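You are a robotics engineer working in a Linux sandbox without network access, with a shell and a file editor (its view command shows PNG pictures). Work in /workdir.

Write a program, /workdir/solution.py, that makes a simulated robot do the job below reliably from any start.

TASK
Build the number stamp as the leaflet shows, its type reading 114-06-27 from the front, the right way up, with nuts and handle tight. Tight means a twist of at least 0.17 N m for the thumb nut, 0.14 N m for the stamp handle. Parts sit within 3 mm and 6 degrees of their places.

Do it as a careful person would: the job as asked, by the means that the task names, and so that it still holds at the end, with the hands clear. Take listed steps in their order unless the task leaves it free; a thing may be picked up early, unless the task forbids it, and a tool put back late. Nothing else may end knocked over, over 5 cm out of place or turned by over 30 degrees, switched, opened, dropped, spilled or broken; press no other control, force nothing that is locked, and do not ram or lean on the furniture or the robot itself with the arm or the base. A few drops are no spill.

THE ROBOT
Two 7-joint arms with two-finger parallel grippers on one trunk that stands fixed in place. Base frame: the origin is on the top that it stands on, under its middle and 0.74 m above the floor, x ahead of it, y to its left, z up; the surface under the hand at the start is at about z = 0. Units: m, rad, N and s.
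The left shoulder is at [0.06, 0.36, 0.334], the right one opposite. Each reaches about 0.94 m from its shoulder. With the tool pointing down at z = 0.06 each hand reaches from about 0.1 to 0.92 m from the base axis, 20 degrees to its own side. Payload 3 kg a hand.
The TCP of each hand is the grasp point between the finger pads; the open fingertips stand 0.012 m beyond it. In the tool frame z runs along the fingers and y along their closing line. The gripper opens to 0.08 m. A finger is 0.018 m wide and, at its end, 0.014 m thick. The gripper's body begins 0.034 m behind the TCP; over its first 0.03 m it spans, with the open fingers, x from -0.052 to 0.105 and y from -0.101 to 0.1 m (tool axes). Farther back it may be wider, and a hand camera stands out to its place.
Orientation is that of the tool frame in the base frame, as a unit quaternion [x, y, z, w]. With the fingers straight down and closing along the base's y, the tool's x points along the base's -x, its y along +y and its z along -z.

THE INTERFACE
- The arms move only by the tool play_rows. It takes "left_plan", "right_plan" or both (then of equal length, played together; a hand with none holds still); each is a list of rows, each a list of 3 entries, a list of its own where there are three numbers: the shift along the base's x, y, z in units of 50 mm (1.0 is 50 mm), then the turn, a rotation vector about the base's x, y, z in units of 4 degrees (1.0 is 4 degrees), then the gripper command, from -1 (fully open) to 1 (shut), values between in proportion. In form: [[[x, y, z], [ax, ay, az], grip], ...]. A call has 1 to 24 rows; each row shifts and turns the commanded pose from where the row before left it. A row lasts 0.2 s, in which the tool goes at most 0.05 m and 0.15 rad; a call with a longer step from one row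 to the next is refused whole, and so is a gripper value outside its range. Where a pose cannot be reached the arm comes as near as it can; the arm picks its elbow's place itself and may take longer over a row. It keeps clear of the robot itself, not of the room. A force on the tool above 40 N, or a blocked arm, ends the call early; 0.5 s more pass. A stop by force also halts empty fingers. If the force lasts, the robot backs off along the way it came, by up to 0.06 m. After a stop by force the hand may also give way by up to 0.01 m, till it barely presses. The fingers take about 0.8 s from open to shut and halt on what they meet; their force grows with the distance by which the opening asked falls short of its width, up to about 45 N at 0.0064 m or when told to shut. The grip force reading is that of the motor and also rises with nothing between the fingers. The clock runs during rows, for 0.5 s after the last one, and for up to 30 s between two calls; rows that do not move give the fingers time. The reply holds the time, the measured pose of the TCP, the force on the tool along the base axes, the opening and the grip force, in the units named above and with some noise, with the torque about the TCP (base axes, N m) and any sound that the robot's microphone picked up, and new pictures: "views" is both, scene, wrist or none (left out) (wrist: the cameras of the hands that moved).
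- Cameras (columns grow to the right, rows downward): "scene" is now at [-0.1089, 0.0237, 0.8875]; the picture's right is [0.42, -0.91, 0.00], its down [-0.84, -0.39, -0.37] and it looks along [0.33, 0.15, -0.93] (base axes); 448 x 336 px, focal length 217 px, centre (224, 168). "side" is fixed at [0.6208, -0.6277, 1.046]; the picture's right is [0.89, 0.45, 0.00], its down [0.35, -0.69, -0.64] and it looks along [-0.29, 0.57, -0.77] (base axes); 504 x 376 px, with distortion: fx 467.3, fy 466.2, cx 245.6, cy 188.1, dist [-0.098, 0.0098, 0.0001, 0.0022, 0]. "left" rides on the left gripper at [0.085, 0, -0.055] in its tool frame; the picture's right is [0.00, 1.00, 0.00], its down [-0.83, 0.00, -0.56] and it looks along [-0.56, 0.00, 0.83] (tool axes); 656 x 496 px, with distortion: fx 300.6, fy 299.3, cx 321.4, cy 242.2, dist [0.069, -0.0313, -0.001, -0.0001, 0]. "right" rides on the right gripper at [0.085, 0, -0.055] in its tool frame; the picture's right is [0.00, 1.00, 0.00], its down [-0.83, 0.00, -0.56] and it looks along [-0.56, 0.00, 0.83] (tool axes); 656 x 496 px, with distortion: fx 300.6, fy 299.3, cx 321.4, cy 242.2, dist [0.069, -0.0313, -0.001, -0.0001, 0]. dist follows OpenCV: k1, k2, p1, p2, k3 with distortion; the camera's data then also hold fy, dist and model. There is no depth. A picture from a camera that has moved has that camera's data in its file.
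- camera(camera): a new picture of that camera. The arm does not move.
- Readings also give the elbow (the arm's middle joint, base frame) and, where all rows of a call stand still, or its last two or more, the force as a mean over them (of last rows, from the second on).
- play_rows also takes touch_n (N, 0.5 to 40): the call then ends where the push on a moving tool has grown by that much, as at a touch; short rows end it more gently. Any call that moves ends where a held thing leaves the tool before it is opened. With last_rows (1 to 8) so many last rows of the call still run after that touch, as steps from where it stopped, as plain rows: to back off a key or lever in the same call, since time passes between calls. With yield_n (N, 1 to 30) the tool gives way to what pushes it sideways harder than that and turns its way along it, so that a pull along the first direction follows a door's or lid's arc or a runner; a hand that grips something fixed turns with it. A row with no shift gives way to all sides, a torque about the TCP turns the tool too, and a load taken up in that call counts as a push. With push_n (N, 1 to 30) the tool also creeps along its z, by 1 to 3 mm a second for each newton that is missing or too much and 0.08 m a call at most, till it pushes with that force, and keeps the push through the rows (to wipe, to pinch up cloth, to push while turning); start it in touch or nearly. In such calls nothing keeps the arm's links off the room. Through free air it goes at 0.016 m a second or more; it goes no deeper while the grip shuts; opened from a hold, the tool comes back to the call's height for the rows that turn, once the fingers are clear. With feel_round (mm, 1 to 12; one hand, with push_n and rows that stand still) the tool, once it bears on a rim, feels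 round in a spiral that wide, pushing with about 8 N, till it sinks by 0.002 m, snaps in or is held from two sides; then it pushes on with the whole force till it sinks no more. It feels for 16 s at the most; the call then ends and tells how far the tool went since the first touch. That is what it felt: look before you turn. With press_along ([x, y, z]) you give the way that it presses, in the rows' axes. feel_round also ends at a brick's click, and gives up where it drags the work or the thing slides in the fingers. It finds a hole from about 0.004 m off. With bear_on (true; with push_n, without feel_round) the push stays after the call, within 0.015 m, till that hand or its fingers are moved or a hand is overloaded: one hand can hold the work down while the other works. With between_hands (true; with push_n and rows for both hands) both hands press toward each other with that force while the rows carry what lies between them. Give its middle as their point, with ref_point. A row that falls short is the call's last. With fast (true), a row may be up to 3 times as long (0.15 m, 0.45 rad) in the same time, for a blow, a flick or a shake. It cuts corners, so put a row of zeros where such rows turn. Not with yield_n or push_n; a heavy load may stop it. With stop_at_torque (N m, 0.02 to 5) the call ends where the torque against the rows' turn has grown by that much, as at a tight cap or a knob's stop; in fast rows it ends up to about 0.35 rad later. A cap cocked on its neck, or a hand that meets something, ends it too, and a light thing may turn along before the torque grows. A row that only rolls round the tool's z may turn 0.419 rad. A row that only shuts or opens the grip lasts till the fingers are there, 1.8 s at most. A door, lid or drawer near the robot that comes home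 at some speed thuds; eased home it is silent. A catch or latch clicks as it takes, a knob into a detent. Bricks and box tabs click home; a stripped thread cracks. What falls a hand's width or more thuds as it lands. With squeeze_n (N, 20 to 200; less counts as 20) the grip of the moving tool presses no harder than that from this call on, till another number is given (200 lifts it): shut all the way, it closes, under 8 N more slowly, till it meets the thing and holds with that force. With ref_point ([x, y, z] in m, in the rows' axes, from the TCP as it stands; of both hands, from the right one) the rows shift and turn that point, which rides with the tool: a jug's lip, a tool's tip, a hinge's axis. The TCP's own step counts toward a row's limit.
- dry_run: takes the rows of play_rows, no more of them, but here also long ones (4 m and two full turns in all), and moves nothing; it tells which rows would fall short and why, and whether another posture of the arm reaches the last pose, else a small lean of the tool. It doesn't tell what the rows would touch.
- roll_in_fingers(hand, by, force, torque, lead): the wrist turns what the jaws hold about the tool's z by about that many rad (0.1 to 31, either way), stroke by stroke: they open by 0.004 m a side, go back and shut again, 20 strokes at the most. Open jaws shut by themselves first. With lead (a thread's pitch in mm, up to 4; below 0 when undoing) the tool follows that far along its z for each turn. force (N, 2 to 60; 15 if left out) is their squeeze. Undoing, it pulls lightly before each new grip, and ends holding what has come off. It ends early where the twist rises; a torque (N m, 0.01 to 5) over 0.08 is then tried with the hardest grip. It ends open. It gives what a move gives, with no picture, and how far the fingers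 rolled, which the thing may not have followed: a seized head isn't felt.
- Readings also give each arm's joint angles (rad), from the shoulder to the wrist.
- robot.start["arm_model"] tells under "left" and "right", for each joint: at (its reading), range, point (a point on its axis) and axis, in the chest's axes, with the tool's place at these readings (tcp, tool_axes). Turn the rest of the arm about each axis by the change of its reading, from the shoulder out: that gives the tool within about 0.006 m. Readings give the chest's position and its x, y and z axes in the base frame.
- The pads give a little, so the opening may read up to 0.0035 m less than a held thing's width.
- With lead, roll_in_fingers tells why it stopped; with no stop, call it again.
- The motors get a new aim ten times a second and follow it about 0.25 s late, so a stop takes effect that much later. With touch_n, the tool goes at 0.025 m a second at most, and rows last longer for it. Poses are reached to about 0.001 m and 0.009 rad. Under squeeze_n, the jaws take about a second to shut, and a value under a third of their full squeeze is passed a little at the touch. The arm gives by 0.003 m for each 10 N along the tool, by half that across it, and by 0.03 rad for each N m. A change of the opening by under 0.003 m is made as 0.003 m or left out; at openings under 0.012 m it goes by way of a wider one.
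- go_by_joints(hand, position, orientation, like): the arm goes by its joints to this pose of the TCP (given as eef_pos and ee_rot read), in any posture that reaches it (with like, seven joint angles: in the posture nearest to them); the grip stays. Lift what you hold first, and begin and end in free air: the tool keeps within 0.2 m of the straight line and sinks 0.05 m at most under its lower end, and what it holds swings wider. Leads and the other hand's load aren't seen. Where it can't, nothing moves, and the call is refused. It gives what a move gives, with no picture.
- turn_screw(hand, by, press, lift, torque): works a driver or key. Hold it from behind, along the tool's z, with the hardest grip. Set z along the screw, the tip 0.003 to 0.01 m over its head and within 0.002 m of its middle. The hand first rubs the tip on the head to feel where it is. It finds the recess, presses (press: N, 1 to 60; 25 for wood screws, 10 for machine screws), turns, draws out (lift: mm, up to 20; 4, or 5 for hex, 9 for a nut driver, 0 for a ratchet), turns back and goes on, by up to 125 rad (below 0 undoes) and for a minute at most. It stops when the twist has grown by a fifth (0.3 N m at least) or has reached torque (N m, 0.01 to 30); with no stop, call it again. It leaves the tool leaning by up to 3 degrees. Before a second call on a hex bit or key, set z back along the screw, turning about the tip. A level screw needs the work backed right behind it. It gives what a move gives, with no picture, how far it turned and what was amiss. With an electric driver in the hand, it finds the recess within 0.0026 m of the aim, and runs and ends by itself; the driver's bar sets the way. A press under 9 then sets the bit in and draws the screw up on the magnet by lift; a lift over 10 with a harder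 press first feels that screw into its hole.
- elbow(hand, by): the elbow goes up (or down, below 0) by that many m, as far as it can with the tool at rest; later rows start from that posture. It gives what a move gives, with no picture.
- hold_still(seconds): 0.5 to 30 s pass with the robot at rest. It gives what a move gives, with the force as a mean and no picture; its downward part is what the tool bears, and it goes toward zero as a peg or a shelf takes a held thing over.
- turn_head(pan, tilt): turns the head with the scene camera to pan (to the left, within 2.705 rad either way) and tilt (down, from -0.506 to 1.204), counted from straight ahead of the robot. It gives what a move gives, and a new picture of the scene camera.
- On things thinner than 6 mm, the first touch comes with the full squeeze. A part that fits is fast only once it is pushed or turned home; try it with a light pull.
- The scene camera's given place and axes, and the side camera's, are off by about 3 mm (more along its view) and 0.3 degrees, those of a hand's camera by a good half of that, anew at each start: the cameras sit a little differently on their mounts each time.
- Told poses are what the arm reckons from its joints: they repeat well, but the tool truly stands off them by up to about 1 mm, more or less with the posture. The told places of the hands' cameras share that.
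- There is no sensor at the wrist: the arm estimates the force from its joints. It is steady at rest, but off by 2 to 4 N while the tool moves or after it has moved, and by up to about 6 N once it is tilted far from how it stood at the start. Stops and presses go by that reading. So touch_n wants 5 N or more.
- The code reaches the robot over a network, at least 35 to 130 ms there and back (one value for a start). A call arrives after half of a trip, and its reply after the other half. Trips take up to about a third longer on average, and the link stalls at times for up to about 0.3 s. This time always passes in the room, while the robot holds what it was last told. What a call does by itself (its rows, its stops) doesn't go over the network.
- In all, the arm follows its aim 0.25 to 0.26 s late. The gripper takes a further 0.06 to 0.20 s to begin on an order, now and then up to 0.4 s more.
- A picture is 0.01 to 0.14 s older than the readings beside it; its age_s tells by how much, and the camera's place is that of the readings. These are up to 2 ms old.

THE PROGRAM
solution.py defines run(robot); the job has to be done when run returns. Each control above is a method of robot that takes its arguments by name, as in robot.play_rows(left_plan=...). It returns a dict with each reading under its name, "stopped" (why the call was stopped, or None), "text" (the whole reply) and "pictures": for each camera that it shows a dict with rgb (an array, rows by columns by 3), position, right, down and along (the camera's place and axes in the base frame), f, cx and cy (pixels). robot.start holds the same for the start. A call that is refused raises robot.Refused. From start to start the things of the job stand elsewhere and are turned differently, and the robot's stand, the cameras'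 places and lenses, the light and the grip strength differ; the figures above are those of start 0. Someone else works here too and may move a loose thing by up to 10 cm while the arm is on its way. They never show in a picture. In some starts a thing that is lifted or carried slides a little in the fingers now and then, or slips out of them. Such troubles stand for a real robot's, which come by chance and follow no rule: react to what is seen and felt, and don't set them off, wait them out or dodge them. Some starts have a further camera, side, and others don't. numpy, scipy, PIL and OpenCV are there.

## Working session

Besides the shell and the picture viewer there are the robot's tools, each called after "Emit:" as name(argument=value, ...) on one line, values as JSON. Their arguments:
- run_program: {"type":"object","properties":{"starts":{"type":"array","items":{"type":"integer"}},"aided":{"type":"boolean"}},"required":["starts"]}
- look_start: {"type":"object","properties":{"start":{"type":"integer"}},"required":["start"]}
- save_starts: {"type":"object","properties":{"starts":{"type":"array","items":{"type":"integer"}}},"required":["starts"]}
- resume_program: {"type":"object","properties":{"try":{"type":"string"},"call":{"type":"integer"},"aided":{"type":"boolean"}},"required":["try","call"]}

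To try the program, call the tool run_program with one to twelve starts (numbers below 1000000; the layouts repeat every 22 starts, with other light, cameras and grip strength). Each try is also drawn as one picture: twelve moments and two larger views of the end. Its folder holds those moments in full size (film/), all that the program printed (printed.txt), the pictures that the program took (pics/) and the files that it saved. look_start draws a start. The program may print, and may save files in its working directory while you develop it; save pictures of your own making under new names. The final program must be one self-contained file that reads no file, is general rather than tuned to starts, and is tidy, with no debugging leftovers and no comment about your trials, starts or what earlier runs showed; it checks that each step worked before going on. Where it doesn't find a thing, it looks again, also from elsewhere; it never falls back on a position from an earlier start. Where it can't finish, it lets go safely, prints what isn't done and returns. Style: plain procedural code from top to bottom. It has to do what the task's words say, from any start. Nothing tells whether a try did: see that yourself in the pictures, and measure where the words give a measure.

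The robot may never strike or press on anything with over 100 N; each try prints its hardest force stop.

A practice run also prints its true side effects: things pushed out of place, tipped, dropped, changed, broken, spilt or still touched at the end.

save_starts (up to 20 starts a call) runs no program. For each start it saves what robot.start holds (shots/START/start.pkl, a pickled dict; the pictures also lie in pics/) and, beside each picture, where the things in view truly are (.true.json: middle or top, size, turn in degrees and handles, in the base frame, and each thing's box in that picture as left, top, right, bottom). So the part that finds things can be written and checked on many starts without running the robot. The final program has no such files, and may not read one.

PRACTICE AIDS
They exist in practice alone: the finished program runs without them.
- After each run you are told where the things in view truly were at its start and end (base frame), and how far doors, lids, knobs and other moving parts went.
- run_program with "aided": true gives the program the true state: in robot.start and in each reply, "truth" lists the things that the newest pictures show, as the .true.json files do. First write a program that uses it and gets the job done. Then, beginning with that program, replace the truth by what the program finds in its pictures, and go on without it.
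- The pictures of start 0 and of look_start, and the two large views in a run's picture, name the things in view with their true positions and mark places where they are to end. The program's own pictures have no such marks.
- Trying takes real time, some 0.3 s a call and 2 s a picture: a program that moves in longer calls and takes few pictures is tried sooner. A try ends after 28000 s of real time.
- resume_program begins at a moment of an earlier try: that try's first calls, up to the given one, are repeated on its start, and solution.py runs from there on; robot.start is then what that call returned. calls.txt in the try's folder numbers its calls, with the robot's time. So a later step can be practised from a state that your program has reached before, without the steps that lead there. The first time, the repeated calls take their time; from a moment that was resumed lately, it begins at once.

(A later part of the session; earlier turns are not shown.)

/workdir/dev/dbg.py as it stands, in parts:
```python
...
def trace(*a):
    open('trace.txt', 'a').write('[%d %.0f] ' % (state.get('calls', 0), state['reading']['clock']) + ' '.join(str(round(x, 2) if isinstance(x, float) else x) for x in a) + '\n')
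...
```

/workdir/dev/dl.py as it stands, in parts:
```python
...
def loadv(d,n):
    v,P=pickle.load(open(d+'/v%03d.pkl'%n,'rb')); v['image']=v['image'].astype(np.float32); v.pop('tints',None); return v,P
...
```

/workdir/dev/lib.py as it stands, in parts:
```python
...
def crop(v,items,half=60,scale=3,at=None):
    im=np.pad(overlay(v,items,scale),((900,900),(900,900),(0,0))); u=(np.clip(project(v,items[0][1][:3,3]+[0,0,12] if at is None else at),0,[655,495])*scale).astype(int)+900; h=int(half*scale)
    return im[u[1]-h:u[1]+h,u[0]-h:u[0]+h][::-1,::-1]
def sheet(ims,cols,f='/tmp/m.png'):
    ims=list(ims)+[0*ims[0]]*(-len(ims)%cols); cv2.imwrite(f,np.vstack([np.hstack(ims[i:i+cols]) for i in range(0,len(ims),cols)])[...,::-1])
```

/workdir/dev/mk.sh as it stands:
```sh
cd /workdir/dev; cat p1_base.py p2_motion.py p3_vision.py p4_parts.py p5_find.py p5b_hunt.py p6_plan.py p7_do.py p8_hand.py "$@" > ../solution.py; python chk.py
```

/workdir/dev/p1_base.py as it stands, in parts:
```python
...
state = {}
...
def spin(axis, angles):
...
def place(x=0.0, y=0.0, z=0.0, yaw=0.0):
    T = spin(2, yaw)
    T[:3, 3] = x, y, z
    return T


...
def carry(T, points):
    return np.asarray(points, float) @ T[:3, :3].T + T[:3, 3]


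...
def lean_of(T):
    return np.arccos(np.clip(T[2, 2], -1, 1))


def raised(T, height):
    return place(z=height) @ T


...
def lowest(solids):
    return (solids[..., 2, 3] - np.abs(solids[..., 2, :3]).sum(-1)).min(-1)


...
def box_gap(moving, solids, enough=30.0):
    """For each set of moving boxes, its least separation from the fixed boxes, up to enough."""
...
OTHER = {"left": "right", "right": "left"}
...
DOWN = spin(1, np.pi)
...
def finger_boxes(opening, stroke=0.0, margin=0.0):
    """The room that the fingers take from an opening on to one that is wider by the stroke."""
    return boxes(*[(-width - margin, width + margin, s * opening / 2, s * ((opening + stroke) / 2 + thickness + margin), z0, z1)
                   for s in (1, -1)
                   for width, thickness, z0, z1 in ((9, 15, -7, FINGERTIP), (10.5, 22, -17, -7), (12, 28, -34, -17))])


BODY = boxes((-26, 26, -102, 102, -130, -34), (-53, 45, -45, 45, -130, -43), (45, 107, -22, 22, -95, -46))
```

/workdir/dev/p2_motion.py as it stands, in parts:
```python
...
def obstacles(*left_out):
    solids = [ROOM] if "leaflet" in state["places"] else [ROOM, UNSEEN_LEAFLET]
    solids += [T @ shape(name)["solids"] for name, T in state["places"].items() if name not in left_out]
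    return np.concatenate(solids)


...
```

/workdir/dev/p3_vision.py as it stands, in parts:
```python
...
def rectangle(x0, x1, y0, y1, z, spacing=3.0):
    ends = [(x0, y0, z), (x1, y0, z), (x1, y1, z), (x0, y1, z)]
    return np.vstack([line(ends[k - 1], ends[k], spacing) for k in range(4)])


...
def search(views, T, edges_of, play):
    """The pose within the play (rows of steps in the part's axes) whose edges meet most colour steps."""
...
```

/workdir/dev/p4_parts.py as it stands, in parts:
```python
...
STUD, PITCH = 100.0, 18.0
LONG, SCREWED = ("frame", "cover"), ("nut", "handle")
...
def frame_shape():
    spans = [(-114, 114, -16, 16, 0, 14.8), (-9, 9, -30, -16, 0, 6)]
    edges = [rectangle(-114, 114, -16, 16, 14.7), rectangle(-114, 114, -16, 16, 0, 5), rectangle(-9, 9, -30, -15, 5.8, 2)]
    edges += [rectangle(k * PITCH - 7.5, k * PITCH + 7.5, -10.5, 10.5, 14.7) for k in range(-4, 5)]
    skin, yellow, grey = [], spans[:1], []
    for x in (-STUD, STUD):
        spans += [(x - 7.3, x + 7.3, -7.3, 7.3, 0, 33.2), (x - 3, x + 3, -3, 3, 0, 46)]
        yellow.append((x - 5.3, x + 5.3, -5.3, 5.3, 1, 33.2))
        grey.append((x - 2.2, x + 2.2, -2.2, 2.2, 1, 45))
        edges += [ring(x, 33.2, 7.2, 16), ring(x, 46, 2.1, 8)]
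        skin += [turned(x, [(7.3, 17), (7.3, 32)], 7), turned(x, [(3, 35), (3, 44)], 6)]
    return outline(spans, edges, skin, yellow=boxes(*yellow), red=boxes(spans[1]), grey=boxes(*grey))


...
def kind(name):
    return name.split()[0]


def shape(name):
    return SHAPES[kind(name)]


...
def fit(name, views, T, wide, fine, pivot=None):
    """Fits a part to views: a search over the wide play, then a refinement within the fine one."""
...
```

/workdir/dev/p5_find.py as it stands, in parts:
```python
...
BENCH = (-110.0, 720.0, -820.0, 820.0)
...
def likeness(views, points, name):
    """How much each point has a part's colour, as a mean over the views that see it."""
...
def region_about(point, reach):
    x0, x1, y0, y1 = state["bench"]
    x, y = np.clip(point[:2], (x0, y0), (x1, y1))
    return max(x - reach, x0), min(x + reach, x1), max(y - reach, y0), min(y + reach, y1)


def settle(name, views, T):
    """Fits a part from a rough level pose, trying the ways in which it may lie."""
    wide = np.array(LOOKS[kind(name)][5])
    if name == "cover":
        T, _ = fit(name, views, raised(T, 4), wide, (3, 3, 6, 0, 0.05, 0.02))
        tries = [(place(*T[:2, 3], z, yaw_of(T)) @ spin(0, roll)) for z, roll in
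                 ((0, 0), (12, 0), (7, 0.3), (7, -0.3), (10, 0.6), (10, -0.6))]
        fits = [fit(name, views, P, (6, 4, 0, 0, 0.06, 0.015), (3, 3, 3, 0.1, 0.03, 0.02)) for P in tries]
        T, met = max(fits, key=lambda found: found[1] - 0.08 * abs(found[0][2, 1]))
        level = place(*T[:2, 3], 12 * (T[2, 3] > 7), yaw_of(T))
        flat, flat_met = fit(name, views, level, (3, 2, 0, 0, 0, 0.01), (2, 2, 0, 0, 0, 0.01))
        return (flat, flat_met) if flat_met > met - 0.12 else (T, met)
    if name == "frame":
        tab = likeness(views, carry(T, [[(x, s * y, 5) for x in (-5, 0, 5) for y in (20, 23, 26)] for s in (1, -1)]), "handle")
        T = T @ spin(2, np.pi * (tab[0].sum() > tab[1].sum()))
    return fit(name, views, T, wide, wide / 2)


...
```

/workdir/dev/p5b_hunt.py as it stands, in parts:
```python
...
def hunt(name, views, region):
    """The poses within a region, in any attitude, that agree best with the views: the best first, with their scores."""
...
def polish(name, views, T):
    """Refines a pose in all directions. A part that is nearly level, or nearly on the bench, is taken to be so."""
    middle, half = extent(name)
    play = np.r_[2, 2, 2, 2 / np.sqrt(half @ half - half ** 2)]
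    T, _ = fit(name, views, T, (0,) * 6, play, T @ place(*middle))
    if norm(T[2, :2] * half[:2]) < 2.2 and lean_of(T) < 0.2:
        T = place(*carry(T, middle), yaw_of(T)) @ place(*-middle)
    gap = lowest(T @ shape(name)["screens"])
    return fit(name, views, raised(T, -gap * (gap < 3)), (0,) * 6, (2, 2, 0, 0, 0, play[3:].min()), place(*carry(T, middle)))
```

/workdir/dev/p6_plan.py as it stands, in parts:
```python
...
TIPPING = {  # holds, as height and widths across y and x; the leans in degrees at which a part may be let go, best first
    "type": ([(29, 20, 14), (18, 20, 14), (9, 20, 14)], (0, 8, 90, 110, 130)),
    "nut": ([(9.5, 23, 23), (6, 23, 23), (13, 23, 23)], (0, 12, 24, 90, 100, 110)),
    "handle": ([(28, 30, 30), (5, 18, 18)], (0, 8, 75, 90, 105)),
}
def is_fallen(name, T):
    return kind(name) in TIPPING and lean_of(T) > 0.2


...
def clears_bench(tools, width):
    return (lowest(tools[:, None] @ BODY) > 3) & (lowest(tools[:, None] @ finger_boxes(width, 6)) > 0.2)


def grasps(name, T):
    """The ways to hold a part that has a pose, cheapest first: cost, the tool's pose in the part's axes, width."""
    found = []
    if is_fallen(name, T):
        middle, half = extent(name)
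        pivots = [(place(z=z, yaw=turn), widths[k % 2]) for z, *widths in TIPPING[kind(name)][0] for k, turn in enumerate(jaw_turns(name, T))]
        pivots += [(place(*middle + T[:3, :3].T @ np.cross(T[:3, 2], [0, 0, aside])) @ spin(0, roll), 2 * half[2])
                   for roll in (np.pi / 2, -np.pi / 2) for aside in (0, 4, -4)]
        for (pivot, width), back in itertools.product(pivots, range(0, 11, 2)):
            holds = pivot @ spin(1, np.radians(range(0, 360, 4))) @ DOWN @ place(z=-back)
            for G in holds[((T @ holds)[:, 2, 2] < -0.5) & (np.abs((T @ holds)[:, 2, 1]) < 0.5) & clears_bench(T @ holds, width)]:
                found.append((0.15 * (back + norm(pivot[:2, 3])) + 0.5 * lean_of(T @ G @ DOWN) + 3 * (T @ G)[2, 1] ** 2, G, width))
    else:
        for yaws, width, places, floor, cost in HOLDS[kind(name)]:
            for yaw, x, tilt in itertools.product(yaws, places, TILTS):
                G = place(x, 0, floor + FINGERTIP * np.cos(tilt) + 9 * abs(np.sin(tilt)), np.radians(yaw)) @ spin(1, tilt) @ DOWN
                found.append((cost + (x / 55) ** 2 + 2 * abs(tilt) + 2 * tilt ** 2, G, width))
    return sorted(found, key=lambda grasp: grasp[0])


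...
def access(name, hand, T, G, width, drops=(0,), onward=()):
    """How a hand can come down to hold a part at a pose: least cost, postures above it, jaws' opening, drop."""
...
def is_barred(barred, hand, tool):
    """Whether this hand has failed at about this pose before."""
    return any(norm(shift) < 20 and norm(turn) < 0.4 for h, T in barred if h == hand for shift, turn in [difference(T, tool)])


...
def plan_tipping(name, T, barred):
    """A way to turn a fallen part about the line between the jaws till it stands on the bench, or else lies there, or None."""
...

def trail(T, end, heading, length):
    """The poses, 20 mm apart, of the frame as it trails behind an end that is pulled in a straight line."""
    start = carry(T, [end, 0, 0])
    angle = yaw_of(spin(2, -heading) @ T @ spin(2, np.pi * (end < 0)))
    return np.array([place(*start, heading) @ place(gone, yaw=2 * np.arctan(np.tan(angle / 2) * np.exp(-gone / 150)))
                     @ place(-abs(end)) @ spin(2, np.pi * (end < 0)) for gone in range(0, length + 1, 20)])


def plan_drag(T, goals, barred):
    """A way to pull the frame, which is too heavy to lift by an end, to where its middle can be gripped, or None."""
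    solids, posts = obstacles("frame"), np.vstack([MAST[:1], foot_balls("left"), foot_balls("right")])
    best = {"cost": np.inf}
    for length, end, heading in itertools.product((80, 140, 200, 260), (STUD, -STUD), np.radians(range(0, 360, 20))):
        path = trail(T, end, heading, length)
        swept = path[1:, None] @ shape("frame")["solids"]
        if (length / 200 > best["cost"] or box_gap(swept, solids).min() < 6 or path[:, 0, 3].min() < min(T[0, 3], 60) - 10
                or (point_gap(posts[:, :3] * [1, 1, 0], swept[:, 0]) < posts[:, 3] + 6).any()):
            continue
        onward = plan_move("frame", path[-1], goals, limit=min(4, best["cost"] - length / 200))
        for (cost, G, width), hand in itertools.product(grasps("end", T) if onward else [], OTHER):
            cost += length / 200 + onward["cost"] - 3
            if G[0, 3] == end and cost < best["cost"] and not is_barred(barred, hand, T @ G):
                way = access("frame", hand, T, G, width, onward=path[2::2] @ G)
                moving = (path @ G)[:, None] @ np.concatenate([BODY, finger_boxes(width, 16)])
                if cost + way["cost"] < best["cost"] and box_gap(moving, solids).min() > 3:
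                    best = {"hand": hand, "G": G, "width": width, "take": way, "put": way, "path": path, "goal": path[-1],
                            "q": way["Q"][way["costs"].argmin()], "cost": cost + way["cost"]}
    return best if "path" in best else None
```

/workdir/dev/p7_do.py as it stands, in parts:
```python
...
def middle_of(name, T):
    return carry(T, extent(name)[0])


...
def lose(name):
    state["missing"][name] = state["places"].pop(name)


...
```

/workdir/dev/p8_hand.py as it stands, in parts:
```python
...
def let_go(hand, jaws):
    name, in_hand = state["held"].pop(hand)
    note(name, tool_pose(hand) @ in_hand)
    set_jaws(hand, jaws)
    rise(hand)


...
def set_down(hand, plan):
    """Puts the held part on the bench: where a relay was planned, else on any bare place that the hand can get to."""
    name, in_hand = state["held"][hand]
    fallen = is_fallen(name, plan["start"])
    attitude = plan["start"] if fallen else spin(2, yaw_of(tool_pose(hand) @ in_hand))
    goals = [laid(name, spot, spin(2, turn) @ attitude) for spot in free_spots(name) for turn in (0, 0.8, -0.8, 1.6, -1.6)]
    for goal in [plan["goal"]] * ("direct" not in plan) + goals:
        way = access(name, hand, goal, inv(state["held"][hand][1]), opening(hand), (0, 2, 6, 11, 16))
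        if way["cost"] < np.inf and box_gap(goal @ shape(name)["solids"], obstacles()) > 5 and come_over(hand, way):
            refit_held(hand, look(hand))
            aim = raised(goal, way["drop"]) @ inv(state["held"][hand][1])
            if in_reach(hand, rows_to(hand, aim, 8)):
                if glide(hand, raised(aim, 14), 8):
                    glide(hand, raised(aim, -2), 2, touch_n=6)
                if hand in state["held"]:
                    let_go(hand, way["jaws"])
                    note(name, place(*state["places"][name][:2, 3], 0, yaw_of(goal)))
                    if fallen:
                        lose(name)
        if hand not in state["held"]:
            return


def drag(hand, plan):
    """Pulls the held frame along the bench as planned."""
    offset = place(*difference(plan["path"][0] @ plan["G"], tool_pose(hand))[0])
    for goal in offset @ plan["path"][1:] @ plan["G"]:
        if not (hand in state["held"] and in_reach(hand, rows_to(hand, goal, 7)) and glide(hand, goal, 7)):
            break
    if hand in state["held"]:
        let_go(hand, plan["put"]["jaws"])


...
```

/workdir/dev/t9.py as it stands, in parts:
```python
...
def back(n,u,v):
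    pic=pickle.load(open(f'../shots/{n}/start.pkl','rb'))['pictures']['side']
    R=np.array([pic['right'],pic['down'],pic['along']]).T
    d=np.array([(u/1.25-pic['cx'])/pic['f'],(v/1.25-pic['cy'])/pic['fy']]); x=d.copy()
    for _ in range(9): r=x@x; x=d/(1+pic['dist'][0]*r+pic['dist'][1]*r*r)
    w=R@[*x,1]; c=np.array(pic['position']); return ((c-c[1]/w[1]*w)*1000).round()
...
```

View /tmp/m.png

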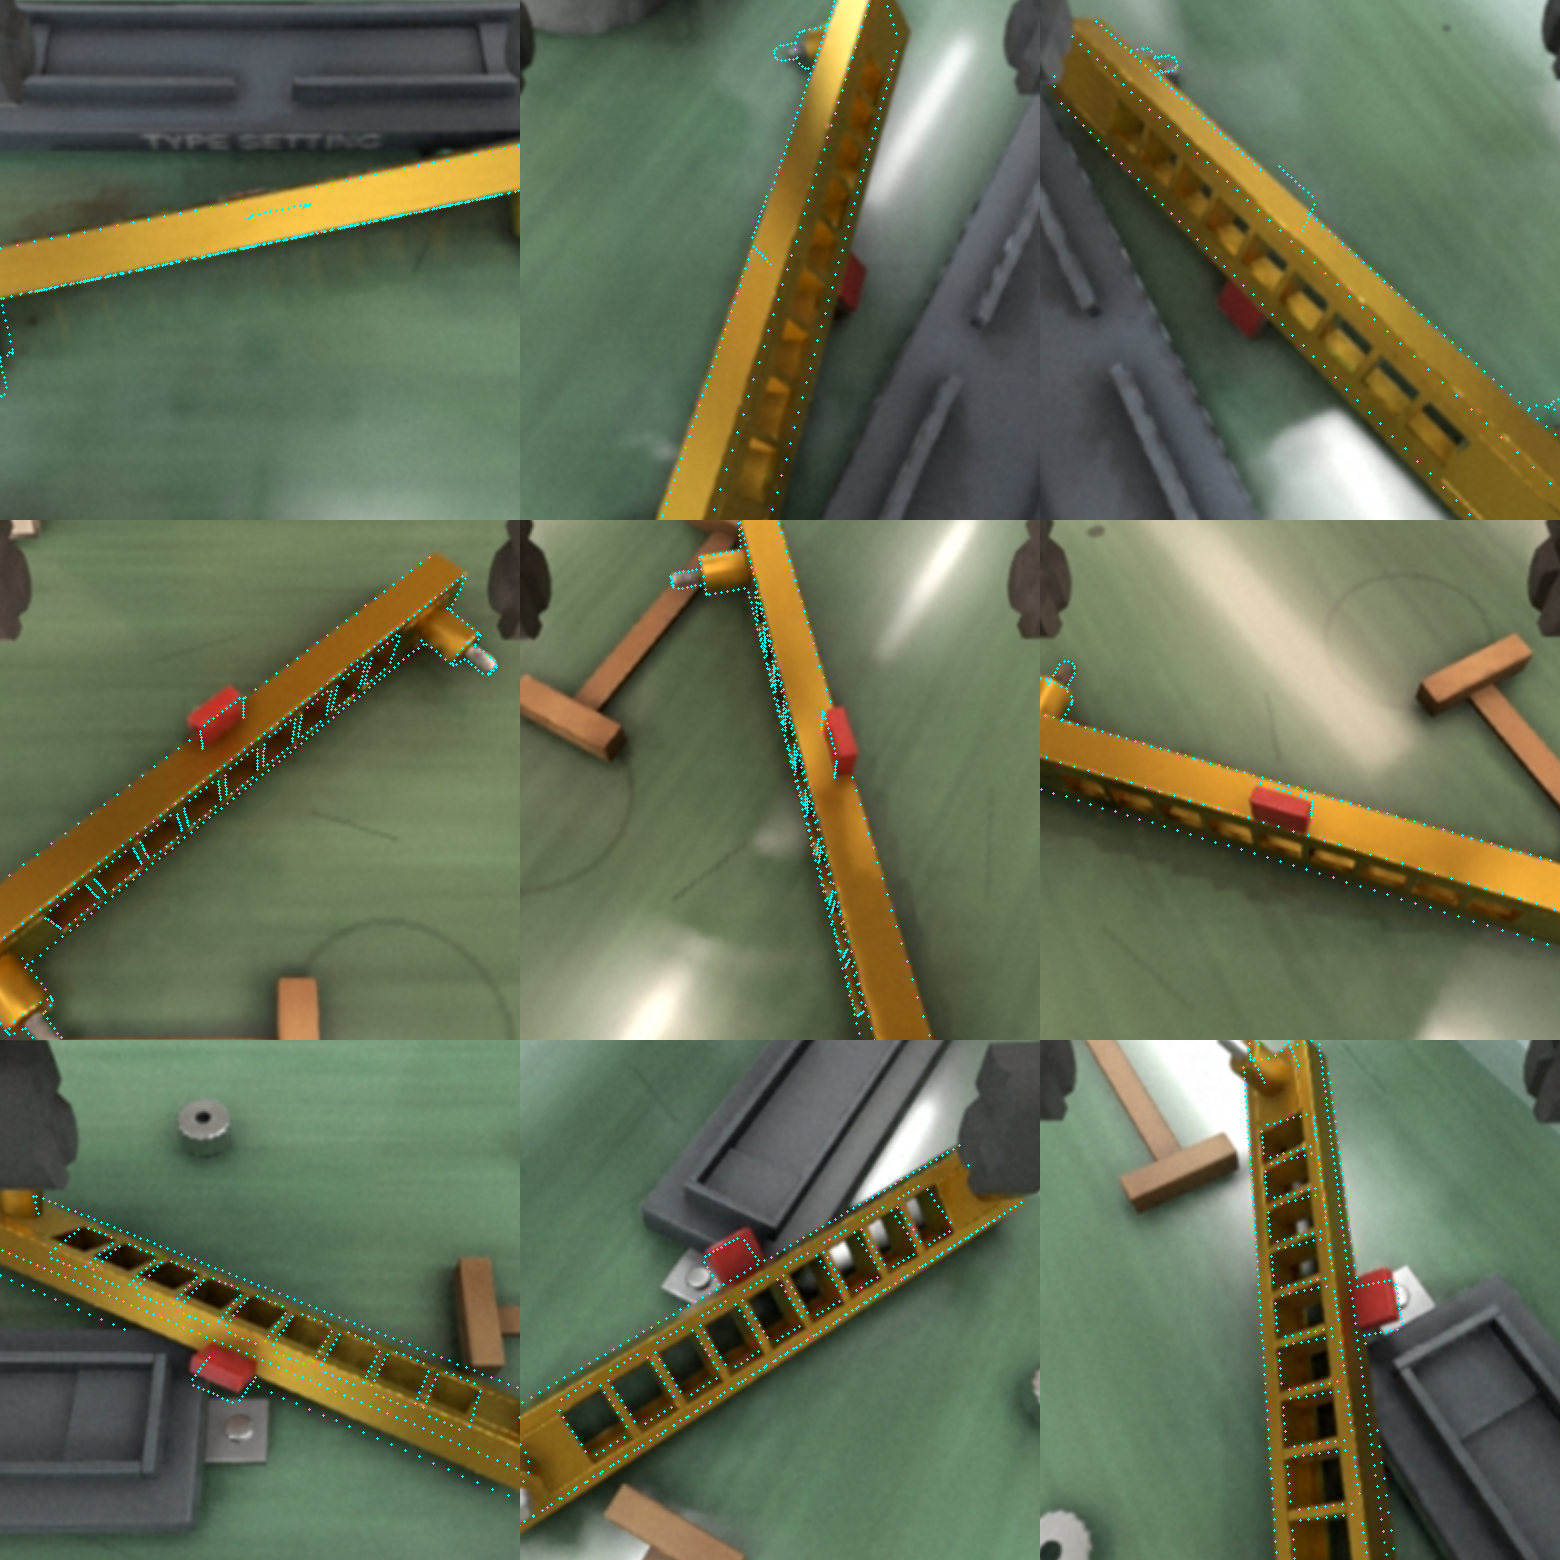

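```bash
cd /workdir/dev; python - <<'E'
s=open('p4_parts.py').read()
s=s.replace('''    edges = [rectangle(-114, 114, -16, 16, 14.7), rectangle(-114, 114, -16, 16, 0, 5), rectangle(-9, 9, -30, -15, 5.8, 2)]
    edges += [rectangle(k * PITCH - 7.5, k * PITCH + 7.5, -10.5, 10.5, 14.7) for k in range(-4, 5)]
''','''    edges = [rectangle(-114, 114, -16, 16, 14.7), rectangle(-114, 114, -16, 16, 0, 5), rectangle(-9, 9, -30, -15, 5.8, 2),
             rectangle(-9, 9, -30, -16, 0, 2)]
    edges += [rectangle(k * PITCH - x, k * PITCH + x, -y, y, z) for k in range(-4, 5) for x, y, z in ((7.5, 10.5, 14.7), (5.5, 6.5, 0))]
''')
open('p4_parts.py','w').write(s)
s=open('p5b_hunt.py').read()
s=s.replace('''    T, _ = fit(name, views, T, (0,) * 6, play, T @ place(*middle))
    if norm''','''    if name in LONG:
        starts = [T @ place(z=7) @ spin(0, roll) @ place(z=-7, yaw=yaw) for roll in np.arange(-2, 3) * 0.2 for yaw in (0, np.pi)]
        fits = [fit(name, views, P, (16, 4, 4, 0, 0, 0), play, P @ place(z=7)) for P in starts]
        T = max(fits, key=lambda found: found[1])[0]
    T, _ = fit(name, views, T, (0,) * 6, play, T @ place(*middle))
    if norm''')
open('p5b_hunt.py','w').write(s)
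E
cat > t50.py <<'E'
from dl import *
import re
for d in sys.argv[1:]:
    d='/workdir/runs/'+d
    for l in open(d+'/trace.txt'):
        m=re.search(r'inspect (frame|cover) (\[[^\]]*\])',l)
        if not m: continue
        name=m.group(1); ns=eval(m.group(2)); vs=[loadv(d,n)[0] for n in ns]; state['places']=loadv(d,ns[0])[1]; state['bench']=BENCH
        t=[t for v in vs for t in v['truth'] if name in t['name'] and 'rest' not in t['name']][0]; c=np.array(t['centre'])*1000; t0=time.time()
        sc,T=hunt(name,vs,region_about(c,130))[0]; T,met=polish(name,vs,T); print(ns[0],'score %.2f met %.2f'%(sc,met),middle_of(name,T)-c,'lean %.1f'%np.degrees(lean_of(T)),t['tilt'],'%.0fs'%(time.time()-t0),flush=True)
E
(OMP_NUM_THREADS=1 timeout 500 python t50.py 032_start4 > /tmp/a.txt 2>&1 &  OMP_NUM_THREADS=1 timeout 500 python t50.py 032_start9 > /tmp/b.txt 2>&1; wait); cat /tmp/a.txt /tmp/b.txt
```

```text
26 score 1.44 met 0.51 [-0.96 -0.47  1.11] lean 122.9 125 6s
33 score 1.45 met 0.55 [-7.73  6.8   4.1 ] lean 117.1 125 5s
40 score 1.37 met 0.50 [-10.45  -0.71  12.1 ] lean 117.5 125 5s
47 score 1.62 met 0.68 [-0.32 -0.29  0.26] lean 124.7 125 5s
58 score 1.38 met 0.31 [25.27  4.54 22.78] lean 57.5 125 6s
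65 score 1.49 met 0.54 [-1.28 -0.61  1.05] lean 123.0 125 5s
76 score 1.23 met 0.33 [25.24  4.59 22.84] lean 56.9 125 5s
83 score 1.63 met 0.49 [-1.12 -1.71  1.17] lean 122.7 125 5s
90 score 1.60 met 0.56 [-6.31 -0.1   4.39] lean 117.2 125 5s
97 score 1.45 met 0.59 [  2.14 -13.46   0.87] lean 123.4 125 5s
108 score 1.38 met 0.63 [-11.03  10.21  11.07] lean 123.4 125 5s
23 score 1.27 met 0.91 [0.01 0.18 0.49] lean 38.1 38 6s
34 score 1.18 met 0.89 [-0.03 -0.17  0.45] lean 38.1 38 6s
41 score 1.46 met 0.42 [ 9.28 -4.64  0.29] lean 38.0 38 6s
48 score 1.83 met 0.85 [ 0.07 -0.12  0.51] lean 38.1 38 6s
55 score 1.39 met 0.86 [-0.15 -0.06  0.41] lean 37.8 38 6s
62 score 1.17 met 0.38 [  1.86 -21.28   0.32] lean 38.2 38 5s
73 score 1.28 met 0.43 [ 9.09 -4.3   0.3 ] lean 38.1 38 6s
80 score 1.22 met 0.40 [ 7.43 -3.48 -0.88] lean 27.4 38 5s
87 score 1.49 met 0.92 [-0.04  0.2   0.32] lean 38.2 38 5s
98 score 1.17 met 0.89 [-0.01 -0.17  0.66] lean 38.2 38 6s
105 score 1.22 met 0.87 [-0.13 -0.11  0.31] lean 38.0 38 5s
112 score 1.47 met 0.43 [ 9.87 -4.65  0.3 ] lean 38.0 38 5s
```

```bash
cd /workdir/dev; cat > t51.py <<'E'
from dl import *
ims=[]
d='/workdir/runs/032_start4'; ns=[47,48,49,50]; vs=[loadv(d,n)[0] for n in ns]; state['places']=loadv(d,ns[0])[1]; state['bench']=BENCH
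t=[t for v in vs for t in v['truth'] if 'frame' in t['name']][0]; c=np.array(t['centre'])*1000
sc,T=hunt('frame',vs,region_about(c,130))[0]; T,met=polish('frame',vs,T); print(t,sc,met,middle_of('frame',T),np.degrees(lean_of(T)))
pickle.dump(T,open('/tmp/T4.pkl','wb'))
for n in (48,49,27,28,59,60):
    v=loadv(d,n)[0]; ims.append(crop(v,[('frame',T)],50,5,at=c))
sheet(ims,3)
E
python t51.py
```

```text
{'name': 'stamp frame', 'centre': [0.158, -0.098, 0.009], 'size': [0.228, 0.046, 0.046], 'yaw': -77.0, 'tilt': 125, 'foot_top_z': [-0.023, 0.041]} 1.6172336271741299 0.68166906 [157.68 -98.29   9.26] 124.6836658905853
```

View /tmp/m.png

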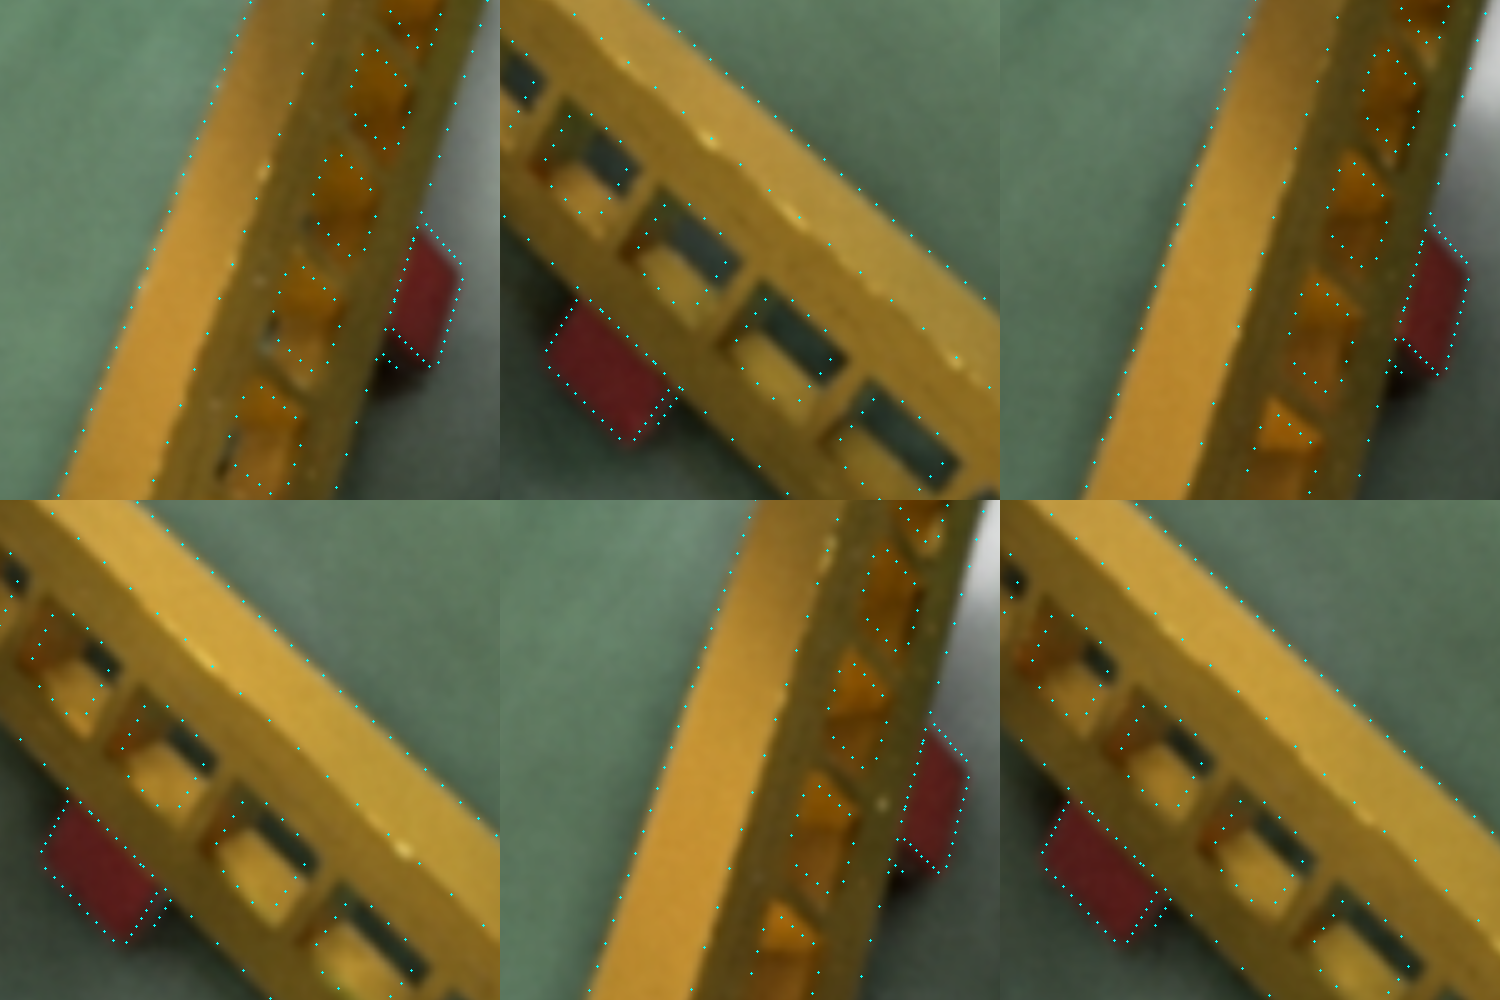

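```bash
cd /workdir/dev; python - <<'E'
s=open('p4_parts.py').read()
s=s.replace("(5.5, 6.5, 0))]","(7.4, 7.2, 0))]")
open('p4_parts.py','w').write(s)
s=open('p5b_hunt.py').read()
s=s.replace('''    if name in LONG:
        starts = [T @ place(z=7) @ spin(0, roll) @ place(z=-7, yaw=yaw) for roll in np.arange(-2, 3) * 0.2 for yaw in (0, np.pi)]
        fits = [fit(name, views, P, (16, 4, 4, 0, 0, 0), play, P @ place(z=7)) for P in starts]
        T = max(fits, key=lambda found: found[1])[0]
''','''    for _ in range(2 * (name in LONG)):
        starts = [T @ place(z=7) @ spin(0, roll) @ place(z=-7, yaw=yaw) for roll in (0, 0.25, -0.25) for yaw in (0, np.pi)]
        starts = [fit(name, views, P, (0, 5, 5, 0.13, 0, 0), play * [0, 1, 1, 1, 1, 1], P @ place(z=7))[0] for P in starts]
        T, _ = max((fit(name, views, P, (25, 0, 0, 0, 0, 0), play, P @ place(z=7)) for P in starts), key=lambda found: found[1])
''')
open('p5b_hunt.py','w').write(s)
E
(OMP_NUM_THREADS=1 timeout 500 python t50.py 032_start4 > /tmp/a.txt 2>&1 &  OMP_NUM_THREADS=1 timeout 500 python t50.py 032_start9 > /tmp/b.txt 2>&1; wait); cat /tmp/a.txt /tmp/b.txt
```

```text
26 score 1.43 met 0.61 [-0.83 -0.67  0.94] lean 123.2 125 8s
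33 score 1.55 met 0.72 [-0.91 -0.55  0.78] lean 123.6 125 7s
40 score 1.71 met 0.65 [-0.89 -0.53  0.84] lean 123.4 125 7s
47 score 1.48 met 0.74 [-0.39 -0.56  0.33] lean 124.5 125 7s
58 score 1.23 met 0.31 [25.25  4.55 22.78] lean 57.5 125 8s
65 score 1.44 met 0.59 [-1.25 -0.55  1.03] lean 123.0 125 7s
76 score 1.75 met 0.69 [-0.81 -0.7   0.81] lean 123.5 125 7s
83 score 1.67 met 0.56 [-1.03 -0.63  1.02] lean 123.0 125 7s
90 score 1.33 met 0.60 [  3.14 -18.12   0.95] lean 123.2 125 7s
97 score 1.37 met 0.71 [-0.79 -0.81  0.82] lean 123.5 125 8s
108 score 1.42 met 0.57 [-4.3  13.56  0.95] lean 123.3 125 8s
23 score 1.40 met 0.42 [ 9.49 -4.43  0.29] lean 37.9 38 9s
34 score 1.17 met 0.89 [-0.03 -0.17  0.45] lean 38.1 38 8s
41 score 1.46 met 0.85 [ 0.05 -0.11  0.44] lean 38.0 38 8s
48 score 1.29 met 0.86 [ 0.06 -0.12  0.49] lean 38.0 38 9s
55 score 1.19 met 0.42 [ 9.39 -4.34  0.27] lean 37.7 38 8s
62 score 1.29 met 0.42 [ 9.5  -4.69  0.3 ] lean 38.1 38 8s
73 score 1.21 met 0.42 [ 9.08 -4.32  0.3 ] lean 38.1 38 8s
80 score 1.21 met 0.91 [0.05 0.15 0.33] lean 38.0 38 8s
87 score 1.52 met 0.43 [ 9.38 -4.7   0.29] lean 38.1 38 9s
98 score 1.25 met 0.38 [  1.63 -21.27   0.35] lean 38.4 38 8s
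105 score 1.53 met 0.87 [-0.13 -0.11  0.31] lean 38.0 38 8s
112 score 1.55 met 0.43 [ 9.88 -4.64  0.3 ] lean 38.0 38 8s
```

```bash
cd /workdir/dev; python - <<'E'
s=open('p5b_hunt.py').read()
a=s.index("    for _ in range(2 * (name in LONG)):"); b=s.index("    T, _ = fit(name, views, T, (0,) * 6, play, T @ place(*middle))")
s=s[:a]+'''    if name in LONG:
        rolls = [spin(0, roll) for roll in np.linspace(-0.4, 0.4, 5)]
        slides = [place(x, yaw=yaw) for x in range(-24, 25, 4) for yaw in (0, np.pi)]
        for steps, wide in ((rolls, (0, 5, 5, 0.1, 0, 0)), (slides, (0,) * 6)):
            starts = T @ place(z=7) @ steps
            T, _ = max((fit(name, views, P @ place(z=-7), wide, play, P) for P in starts), key=lambda found: found[1])
'''+s[b:]
open('p5b_hunt.py','w').write(s)
E
(OMP_NUM_THREADS=1 timeout 500 python t50.py 032_start4 > /tmp/a.txt 2>&1 &  OMP_NUM_THREADS=1 timeout 500 python t50.py 032_start9 > /tmp/b.txt 2>&1; wait); cat /tmp/a.txt /tmp/b.txt
```

```text
26 score 1.43 met 0.61 [-0.84 -0.68  0.95] lean 123.2 125 7s
33 score 1.55 met 0.72 [-0.91 -0.55  0.78] lean 123.6 125 6s
40 score 1.71 met 0.65 [-0.88 -0.52  0.83] lean 123.4 125 6s
47 score 1.48 met 0.45 [-2.81 -1.19  3.82] lean 116.9 125 6s
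58 score 1.23 met 0.31 [25.25  4.54 22.78] lean 57.5 125 7s
65 score 1.44 met 0.59 [-1.24 -0.54  1.02] lean 123.0 125 6s
76 score 1.75 met 0.70 [-0.81 -0.7   0.8 ] lean 123.5 125 6s
83 score 1.67 met 0.57 [-1.02 -0.63  1.01] lean 123.0 125 6s
90 score 1.33 met 0.72 [-0.91 -0.6   0.87] lean 123.4 125 6s
97 score 1.37 met 0.71 [-0.79 -0.8   0.82] lean 123.5 125 6s
108 score 1.42 met 0.73 [-0.7  -0.74  0.79] lean 123.6 125 6s
23 score 1.40 met 0.42 [ 9.49 -4.43  0.29] lean 37.9 38 7s
34 score 1.17 met 0.89 [-0.03 -0.17  0.45] lean 38.1 38 7s
41 score 1.46 met 0.42 [ 9.29 -4.62  0.3 ] lean 38.0 38 7s
48 score 1.29 met 0.85 [ 0.07 -0.12  0.5 ] lean 38.1 38 7s
55 score 1.19 met 0.87 [-0.15 -0.06  0.41] lean 37.8 38 7s
62 score 1.29 met 0.43 [ 9.54 -4.61  0.3 ] lean 38.1 38 7s
73 score 1.21 met 0.42 [ 9.09 -4.32  0.3 ] lean 38.1 38 7s
80 score 1.21 met 0.91 [0.04 0.15 0.33] lean 37.9 38 7s
87 score 1.52 met 0.43 [ 9.38 -4.7   0.29] lean 38.1 38 7s
98 score 1.25 met 0.88 [-0.01 -0.17  0.66] lean 38.2 38 7s
105 score 1.53 met 0.43 [ 9.48 -4.31  0.28] lean 37.8 38 6s
112 score 1.55 met 0.88 [-0.07 -0.13  0.45] lean 38.1 38 6s
```

```bash
cd /workdir/dev; python - <<'E'
s=open('p5b_hunt.py').read()
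a=s.index("    if name in LONG:\n        rolls"); b=s.index("    T, _ = fit(name, views, T, (0,) * 6, play, T @ place(*middle))")
s=s[:a]+'''    rolls, slides = spin(0, np.linspace(-0.4, 0.4, 5)), [place(x) for x in range(-24, 25, 4)]
    for steps, wide in [(rolls, (0, 5, 5, 0.1, 0, 0)), (slides, (0,) * 6)] * 2 * (name in LONG):
        T, _ = max((fit(name, views, P @ place(z=-7), wide, play, P) for P in T @ place(z=7) @ steps), key=lambda found: found[1])
        T = tab_in_front(views, T) if name == "frame" else T
'''+s[b:]
open('p5b_hunt.py','w').write(s)
s=open('p5_find.py').read()
s=s.replace('''    if name == "frame":
        tab = likeness(views, carry(T, [[(x, s * y, 5) for x in (-5, 0, 5) for y in (20, 23, 26)] for s in (1, -1)]), "handle")
        T = T @ spin(2, np.pi * (tab[0].sum() > tab[1].sum()))
    return fit(name, views, T, wide, wide / 2)
''','''    return fit(name, views, tab_in_front(views, T) if name == "frame" else T, wide, wide / 2)
''')
s=s.replace('''def settle(name''','''def tab_in_front(views, T):
    """The frame's pose, turned end for end if its red tab shows at the back."""
    tab = likeness(views, carry(T, [[(x, s * y, 5) for x in (-5, 0, 5) for y in (20, 23, 26)] for s in (1, -1)]), "handle")
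    return T @ spin(2, np.pi * (tab[0].sum() > tab[1].sum()))


def settle(name''')
open('p5_find.py','w').write(s)
E
(OMP_NUM_THREADS=1 timeout 500 python t50.py 032_start4 > /tmp/a.txt 2>&1 &  OMP_NUM_THREADS=1 timeout 500 python t50.py 032_start9 032_start7 > /tmp/b.txt 2>&1; wait); cat /tmp/a.txt /tmp/b.txt
```

```text
26 score 1.43 met 0.61 [-0.84 -0.68  0.95] lean 123.2 125 8s
33 score 1.55 met 0.72 [-0.91 -0.55  0.78] lean 123.6 125 7s
40 score 1.71 met 0.65 [-0.89 -0.52  0.84] lean 123.4 125 7s
47 score 1.48 met 0.74 [-0.4  -0.56  0.33] lean 124.5 125 8s
58 score 1.23 met 0.60 [17.43  3.64 28.44] lean 57.6 125 8s
65 score 1.44 met 0.59 [-1.23 -0.54  1.02] lean 123.0 125 7s
76 score 1.75 met 0.69 [-0.83 -0.7   0.82] lean 123.5 125 8s
83 score 1.67 met 0.57 [-1.03 -0.63  1.02] lean 123.0 125 7s
90 score 1.33 met 0.72 [-0.91 -0.59  0.87] lean 123.4 125 8s
97 score 1.37 met 0.71 [-0.79 -0.81  0.82] lean 123.5 125 8s
108 score 1.42 met 0.73 [-0.71 -0.73  0.79] lean 123.5 125 8s
23 score 1.40 met 0.91 [0.   0.19 0.48] lean 38.1 38 9s
34 score 1.17 met 0.89 [-0.03 -0.17  0.45] lean 38.1 38 8s
41 score 1.46 met 0.85 [ 0.06 -0.12  0.43] lean 38.0 38 9s
48 score 1.29 met 0.86 [ 0.06 -0.12  0.5 ] lean 38.1 38 9s
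55 score 1.19 met 0.86 [-0.15 -0.06  0.41] lean 37.8 38 9s
62 score 1.29 met 0.85 [-0.08 -0.1   0.47] lean 38.1 38 8s
73 score 1.21 met 0.90 [-0.02  0.06  0.36] lean 38.2 38 9s
80 score 1.21 met 0.91 [0.04 0.15 0.32] lean 37.9 38 9s
87 score 1.52 met 0.92 [-0.05  0.2   0.33] lean 38.2 38 9s
98 score 1.25 met 0.88 [-0.01 -0.17  0.66] lean 38.2 38 9s
105 score 1.53 met 0.87 [-0.13 -0.11  0.31] lean 38.0 38 8s
112 score 1.55 met 0.88 [-0.08 -0.12  0.45] lean 38.1 38 8s
23 score 1.54 met 0.78 [-0.85  0.16  0.18] lean 90.5 90 8s
30 score 1.55 met 0.82 [-0.87  0.11  0.12] lean 90.5 90 8s
37 score 1.64 met 0.84 [-0.99  0.38 -0.01] lean 90.7 90 8s
44 score 1.68 met 0.81 [-0.83  0.18  0.16] lean 90.6 90 8s
51 score 1.63 met 0.81 [-0.91  0.28  0.08] lean 90.4 90 8s
58 score 1.72 met 0.81 [-0.93  0.13  0.05] lean 90.5 90 8s
65 score 1.58 met 0.75 [-0.75  0.23  0.17] lean 90.7 90 8s
72 score 1.56 met 0.82 [-0.74  0.25  0.11] lean 90.6 90 8s
79 score 1.62 met 0.83 [-0.88  0.23 -0.06] lean 90.5 90 8s
```

```bash
cd /workdir/dev; python - <<'E'
s=open('p6_plan.py').read()
s=s.replace('''    return kind(name) in TIPPING and lean_of(T) > 0.2
''','''    return lean_of(T) > {"frame": 0.3, "cover": 0.9}.get(name, 0.2)
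''')
s+='''

def rolling(T, lean, solids):
    """The poses of the frame as it is rolled about its length, over whatever is in the way, till it has this lean."""
    roll = np.arctan2(T[2, 1], T[2, 2])
    path, lifts = [T], np.arange(40.0, -30, -1)
    for angle in np.linspace(0, np.sign(roll) * lean - roll, 9)[1:]:
        P = place(*15 * angle * np.cross(T[:3, 0], [0, 0, 1])) @ T @ place(z=7) @ spin(0, angle) @ place(z=-7)
        moving = np.array([raised(P, lift) for lift in lifts])[:, None] @ shape("frame")["solids"]
        path.append(raised(P, lifts[np.argmax((lowest(moving) < 0) | (box_gap(moving, solids, 1.0) < 0))] + 1.5))
    return np.array(path)


def plan_roll(T, barred):
    """A way to roll the fallen frame by one of its posts till it drops back onto its bottom, or None."""
    solids, ways = obstacles("frame"), []
    for lean in np.arange(0, min(lean_of(T) - 0.2, 0.9), 0.28):
        path = rolling(T, lean, solids)
        for end, z, yaw, tilt in itertools.product((STUD, -STUD), (25, 28, 31, 34), (np.pi / 2, -np.pi / 2), np.radians(range(0, 360, 6))):
            G = place(end, 0, z, yaw) @ spin(1, tilt) @ DOWN
            if (path @ G)[:, 2, 2].max() < -0.45 and clears_bench(path @ G, 14.6).all():
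                ways.append((lean + (z - 25) / 10 + ((path @ G)[[0, -1], 2, 0] ** 2).sum(), G, path))
    best = {"cost": np.inf}
    for (cost, G, path), hand in itertools.product(sorted(ways, key=lambda way: way[0]), OTHER):
        if cost + 1 < best["cost"] and not is_barred(barred, hand, T @ G):
            best = min(best, guiding(hand, G, 14.6, path, cost, solids), key=lambda plan: plan["cost"])
    return best if "path" in best else None
'''
s=s.replace('''                way = access("frame", hand, T, G, width, onward=path[2::2] @ G)
                moving = (path @ G)[:, None] @ np.concatenate([BODY, finger_boxes(width, 16)])
                if cost + way["cost"] < best["cost"] and box_gap(moving, solids).min() > 3:
                    best = {"hand": hand, "G": G, "width": width, "take": way, "put": way, "path": path, "goal": path[-1],
                            "q": way["Q"][way["costs"].argmin()], "cost": cost + way["cost"]}
''','''                best = min(best, guiding(hand, G, width, path, cost, solids), key=lambda plan: plan["cost"])
''')
s=s.replace('''def trail(T''','''def guiding(hand, G, width, path, cost, solids):
    """The plan for leading the frame along a path on the bench by one grasp. Its cost is infinite if that can't be done."""
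    moving = (path @ G)[:, None] @ np.concatenate([BODY, finger_boxes(width, 10)])
    if box_gap(moving, solids).min() > 2:
        way = access("frame", hand, path[0], G, width, onward=path[2::2] @ G)
        if way["cost"] < np.inf:
            return {"hand": hand, "G": G, "width": width, "take": way, "put": way, "path": path, "goal": path[-1],
                    "q": way["Q"][way["costs"].argmin()], "cost": cost + way["cost"]}
    return {"cost": np.inf}


def trail(T''')
open('p6_plan.py','w').write(s)
s=open('p8_hand.py').read()
s=s.replace('''    """Pulls the held frame along the bench as planned."""''','''    """Leads the held frame along the bench as planned."""''')
s=s.replace('''    if hand in state["held"]:
        let_go(hand, plan["put"]["jaws"])


def is_seated''','''    if hand in state["held"]:
        let_go(hand, plan["put"]["jaws"])
        if lean_of(plan["path"][0]) > 0.05:
            lose("frame")


def is_seated''')
s=s.replace('''    if is_fallen(name, T):
        return plan_tipping(name, T, barred)
''','''    if is_fallen(name, T):
        return plan_roll(T, barred) if name == "frame" else None if name == "cover" else plan_tipping(name, T, barred)
''')
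open('p8_hand.py','w').write(s)
E
cat > t52.py <<'E'
from dl import *
for d,ns in (('032_start4',[26,27,28,29]),('032_start7',[23,24,25,26]),('032_start9',[23,24,25,26])):
    d='/workdir/runs/'+d; vs=[loadv(d,n)[0] for n in ns]; state['places']=loadv(d,ns[0])[1]; state['bench']=BENCH
    t=[t for v in vs for t in v['truth'] if 'frame' in t['name']][0]; c=np.array(t['centre'])*1000
    sc,T=hunt('frame',vs,region_about(c,130))[0]; T,met=polish('frame',vs,T); t0=time.time()
    plan=plan_roll(T,[]); print(np.degrees(lean_of(T)),'%.0fs'%(time.time()-t0))
    if plan: print(plan['hand'],plan['cost'],plan['G'][:3,3],plan['take']['jaws'],[(round(np.degrees(lean_of(P))),round(np.degrees(lean_of(P@plan['G']@DOWN))),(P@plan['G'])[:3,3].round()) for P in plan['path']])
E
python t52.py
```

```text
123.17234122593646 0s
90.53705894287633 2s
right 2.0746215623922364 [-100.    0.   28.] 30.6 [(91, 19, array([ 439., -515.,   16.])), (83, 11, array([ 441., -514.,   20.])), (76, 4, array([ 443., -512.,   24.])), (69, 3, array([ 445., -511.,   26.])), (61, 11, array([ 447., -509.,   40.])), (54, 18, array([ 450., -506.,   47.])), (47, 25, array([ 452., -504.,   53.])), (39, 33, array([ 455., -501.,   57.])), (32, 40, array([ 458., -499.,   60.]))]
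38.073033097222165 2s
left 1.020780232586717 [100.   0.  28.] 30.6 [(38, 32, array([ 248., -143.,   32.])), (33, 27, array([ 245., -142.,   38.])), (29, 23, array([ 243., -141.,   39.])), (24, 18, array([ 240., -140.,   40.])), (19, 13, array([ 238., -139.,   42.])), (14, 8, array([ 235., -137.,   43.])), (10, 4, array([ 232., -136.,   50.])), (5, 1, array([ 230., -135.,   51.])), (0, 6, array([ 227., -134.,   53.]))]
```

```bash
cd /workdir/dev; python - <<'E'
s=open('p6_plan.py').read()
s=s.replace('''        for end, z, yaw, tilt in itertools.product((STUD, -STUD), (25, 28, 31, 34), (np.pi / 2, -np.pi / 2), np.radians(range(0, 360, 6))):
            G = place(end, 0, z, yaw) @ spin(1, tilt) @ DOWN
            if (path @ G)[:, 2, 2].max() < -0.45 and clears_bench(path @ G, 14.6).all():
                ways.append((lean + (z - 25) / 10 + ((path @ G)[[0, -1], 2, 0] ** 2).sum(), G, path))
''','''        for end, z, side, tilt, back in itertools.product((STUD, -STUD), (26, 29, 32), (1, -1), range(0, 360, 6), (0, 4, 8)):
            G = place(end, 0, z, side * np.pi / 2) @ spin(1, np.radians(tilt)) @ DOWN @ place(z=-back)
            if (path @ G)[:, 2, 2].max() < -0.45 and clears_bench(path @ G, 14.6).all():
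                ways.append((lean + (z - 26 + back) / 10 + ((path @ G)[[0, -1], 2, 0] ** 2).sum(), G, path))
''').replace("min(lean_of(T) - 0.2, 0.9), 0.28)","min(lean_of(T) - 0.2, 1.0), 0.3)")
open('p6_plan.py','w').write(s)
E
python t52.py
```

```text
123.17234122593646 2s
90.53705894287633 1s
right 1.6717248840033534 [-100.    0.   26.] 30.6 [(91, 7, array([ 441., -514.,   16.])), (86, 2, array([ 442., -513.,   19.])), (81, 3, array([ 443., -512.,   21.])), (76, 8, array([ 444., -511.,   23.])), (71, 13, array([ 446., -510.,   25.])), (66, 18, array([ 447., -509.,   26.])), (61, 23, array([ 448., -507.,   39.])), (56, 28, array([ 450., -506.,   44.])), (52, 32, array([ 452., -504.,   47.]))]
38.073033097222165 2s
left 0.9542092166400057 [100.   0.  29.] 30.6 [(38, 26, array([ 248., -143.,   33.])), (33, 21, array([ 246., -142.,   39.])), (29, 17, array([ 243., -141.,   40.])), (24, 12, array([ 241., -140.,   41.])), (19, 7, array([ 238., -139.,   43.])), (14, 2, array([ 235., -137.,   44.])), (10, 2, array([ 233., -136.,   51.])), (5, 7, array([ 230., -135.,   52.])), (0, 12, array([ 227., -134.,   54.]))]
```

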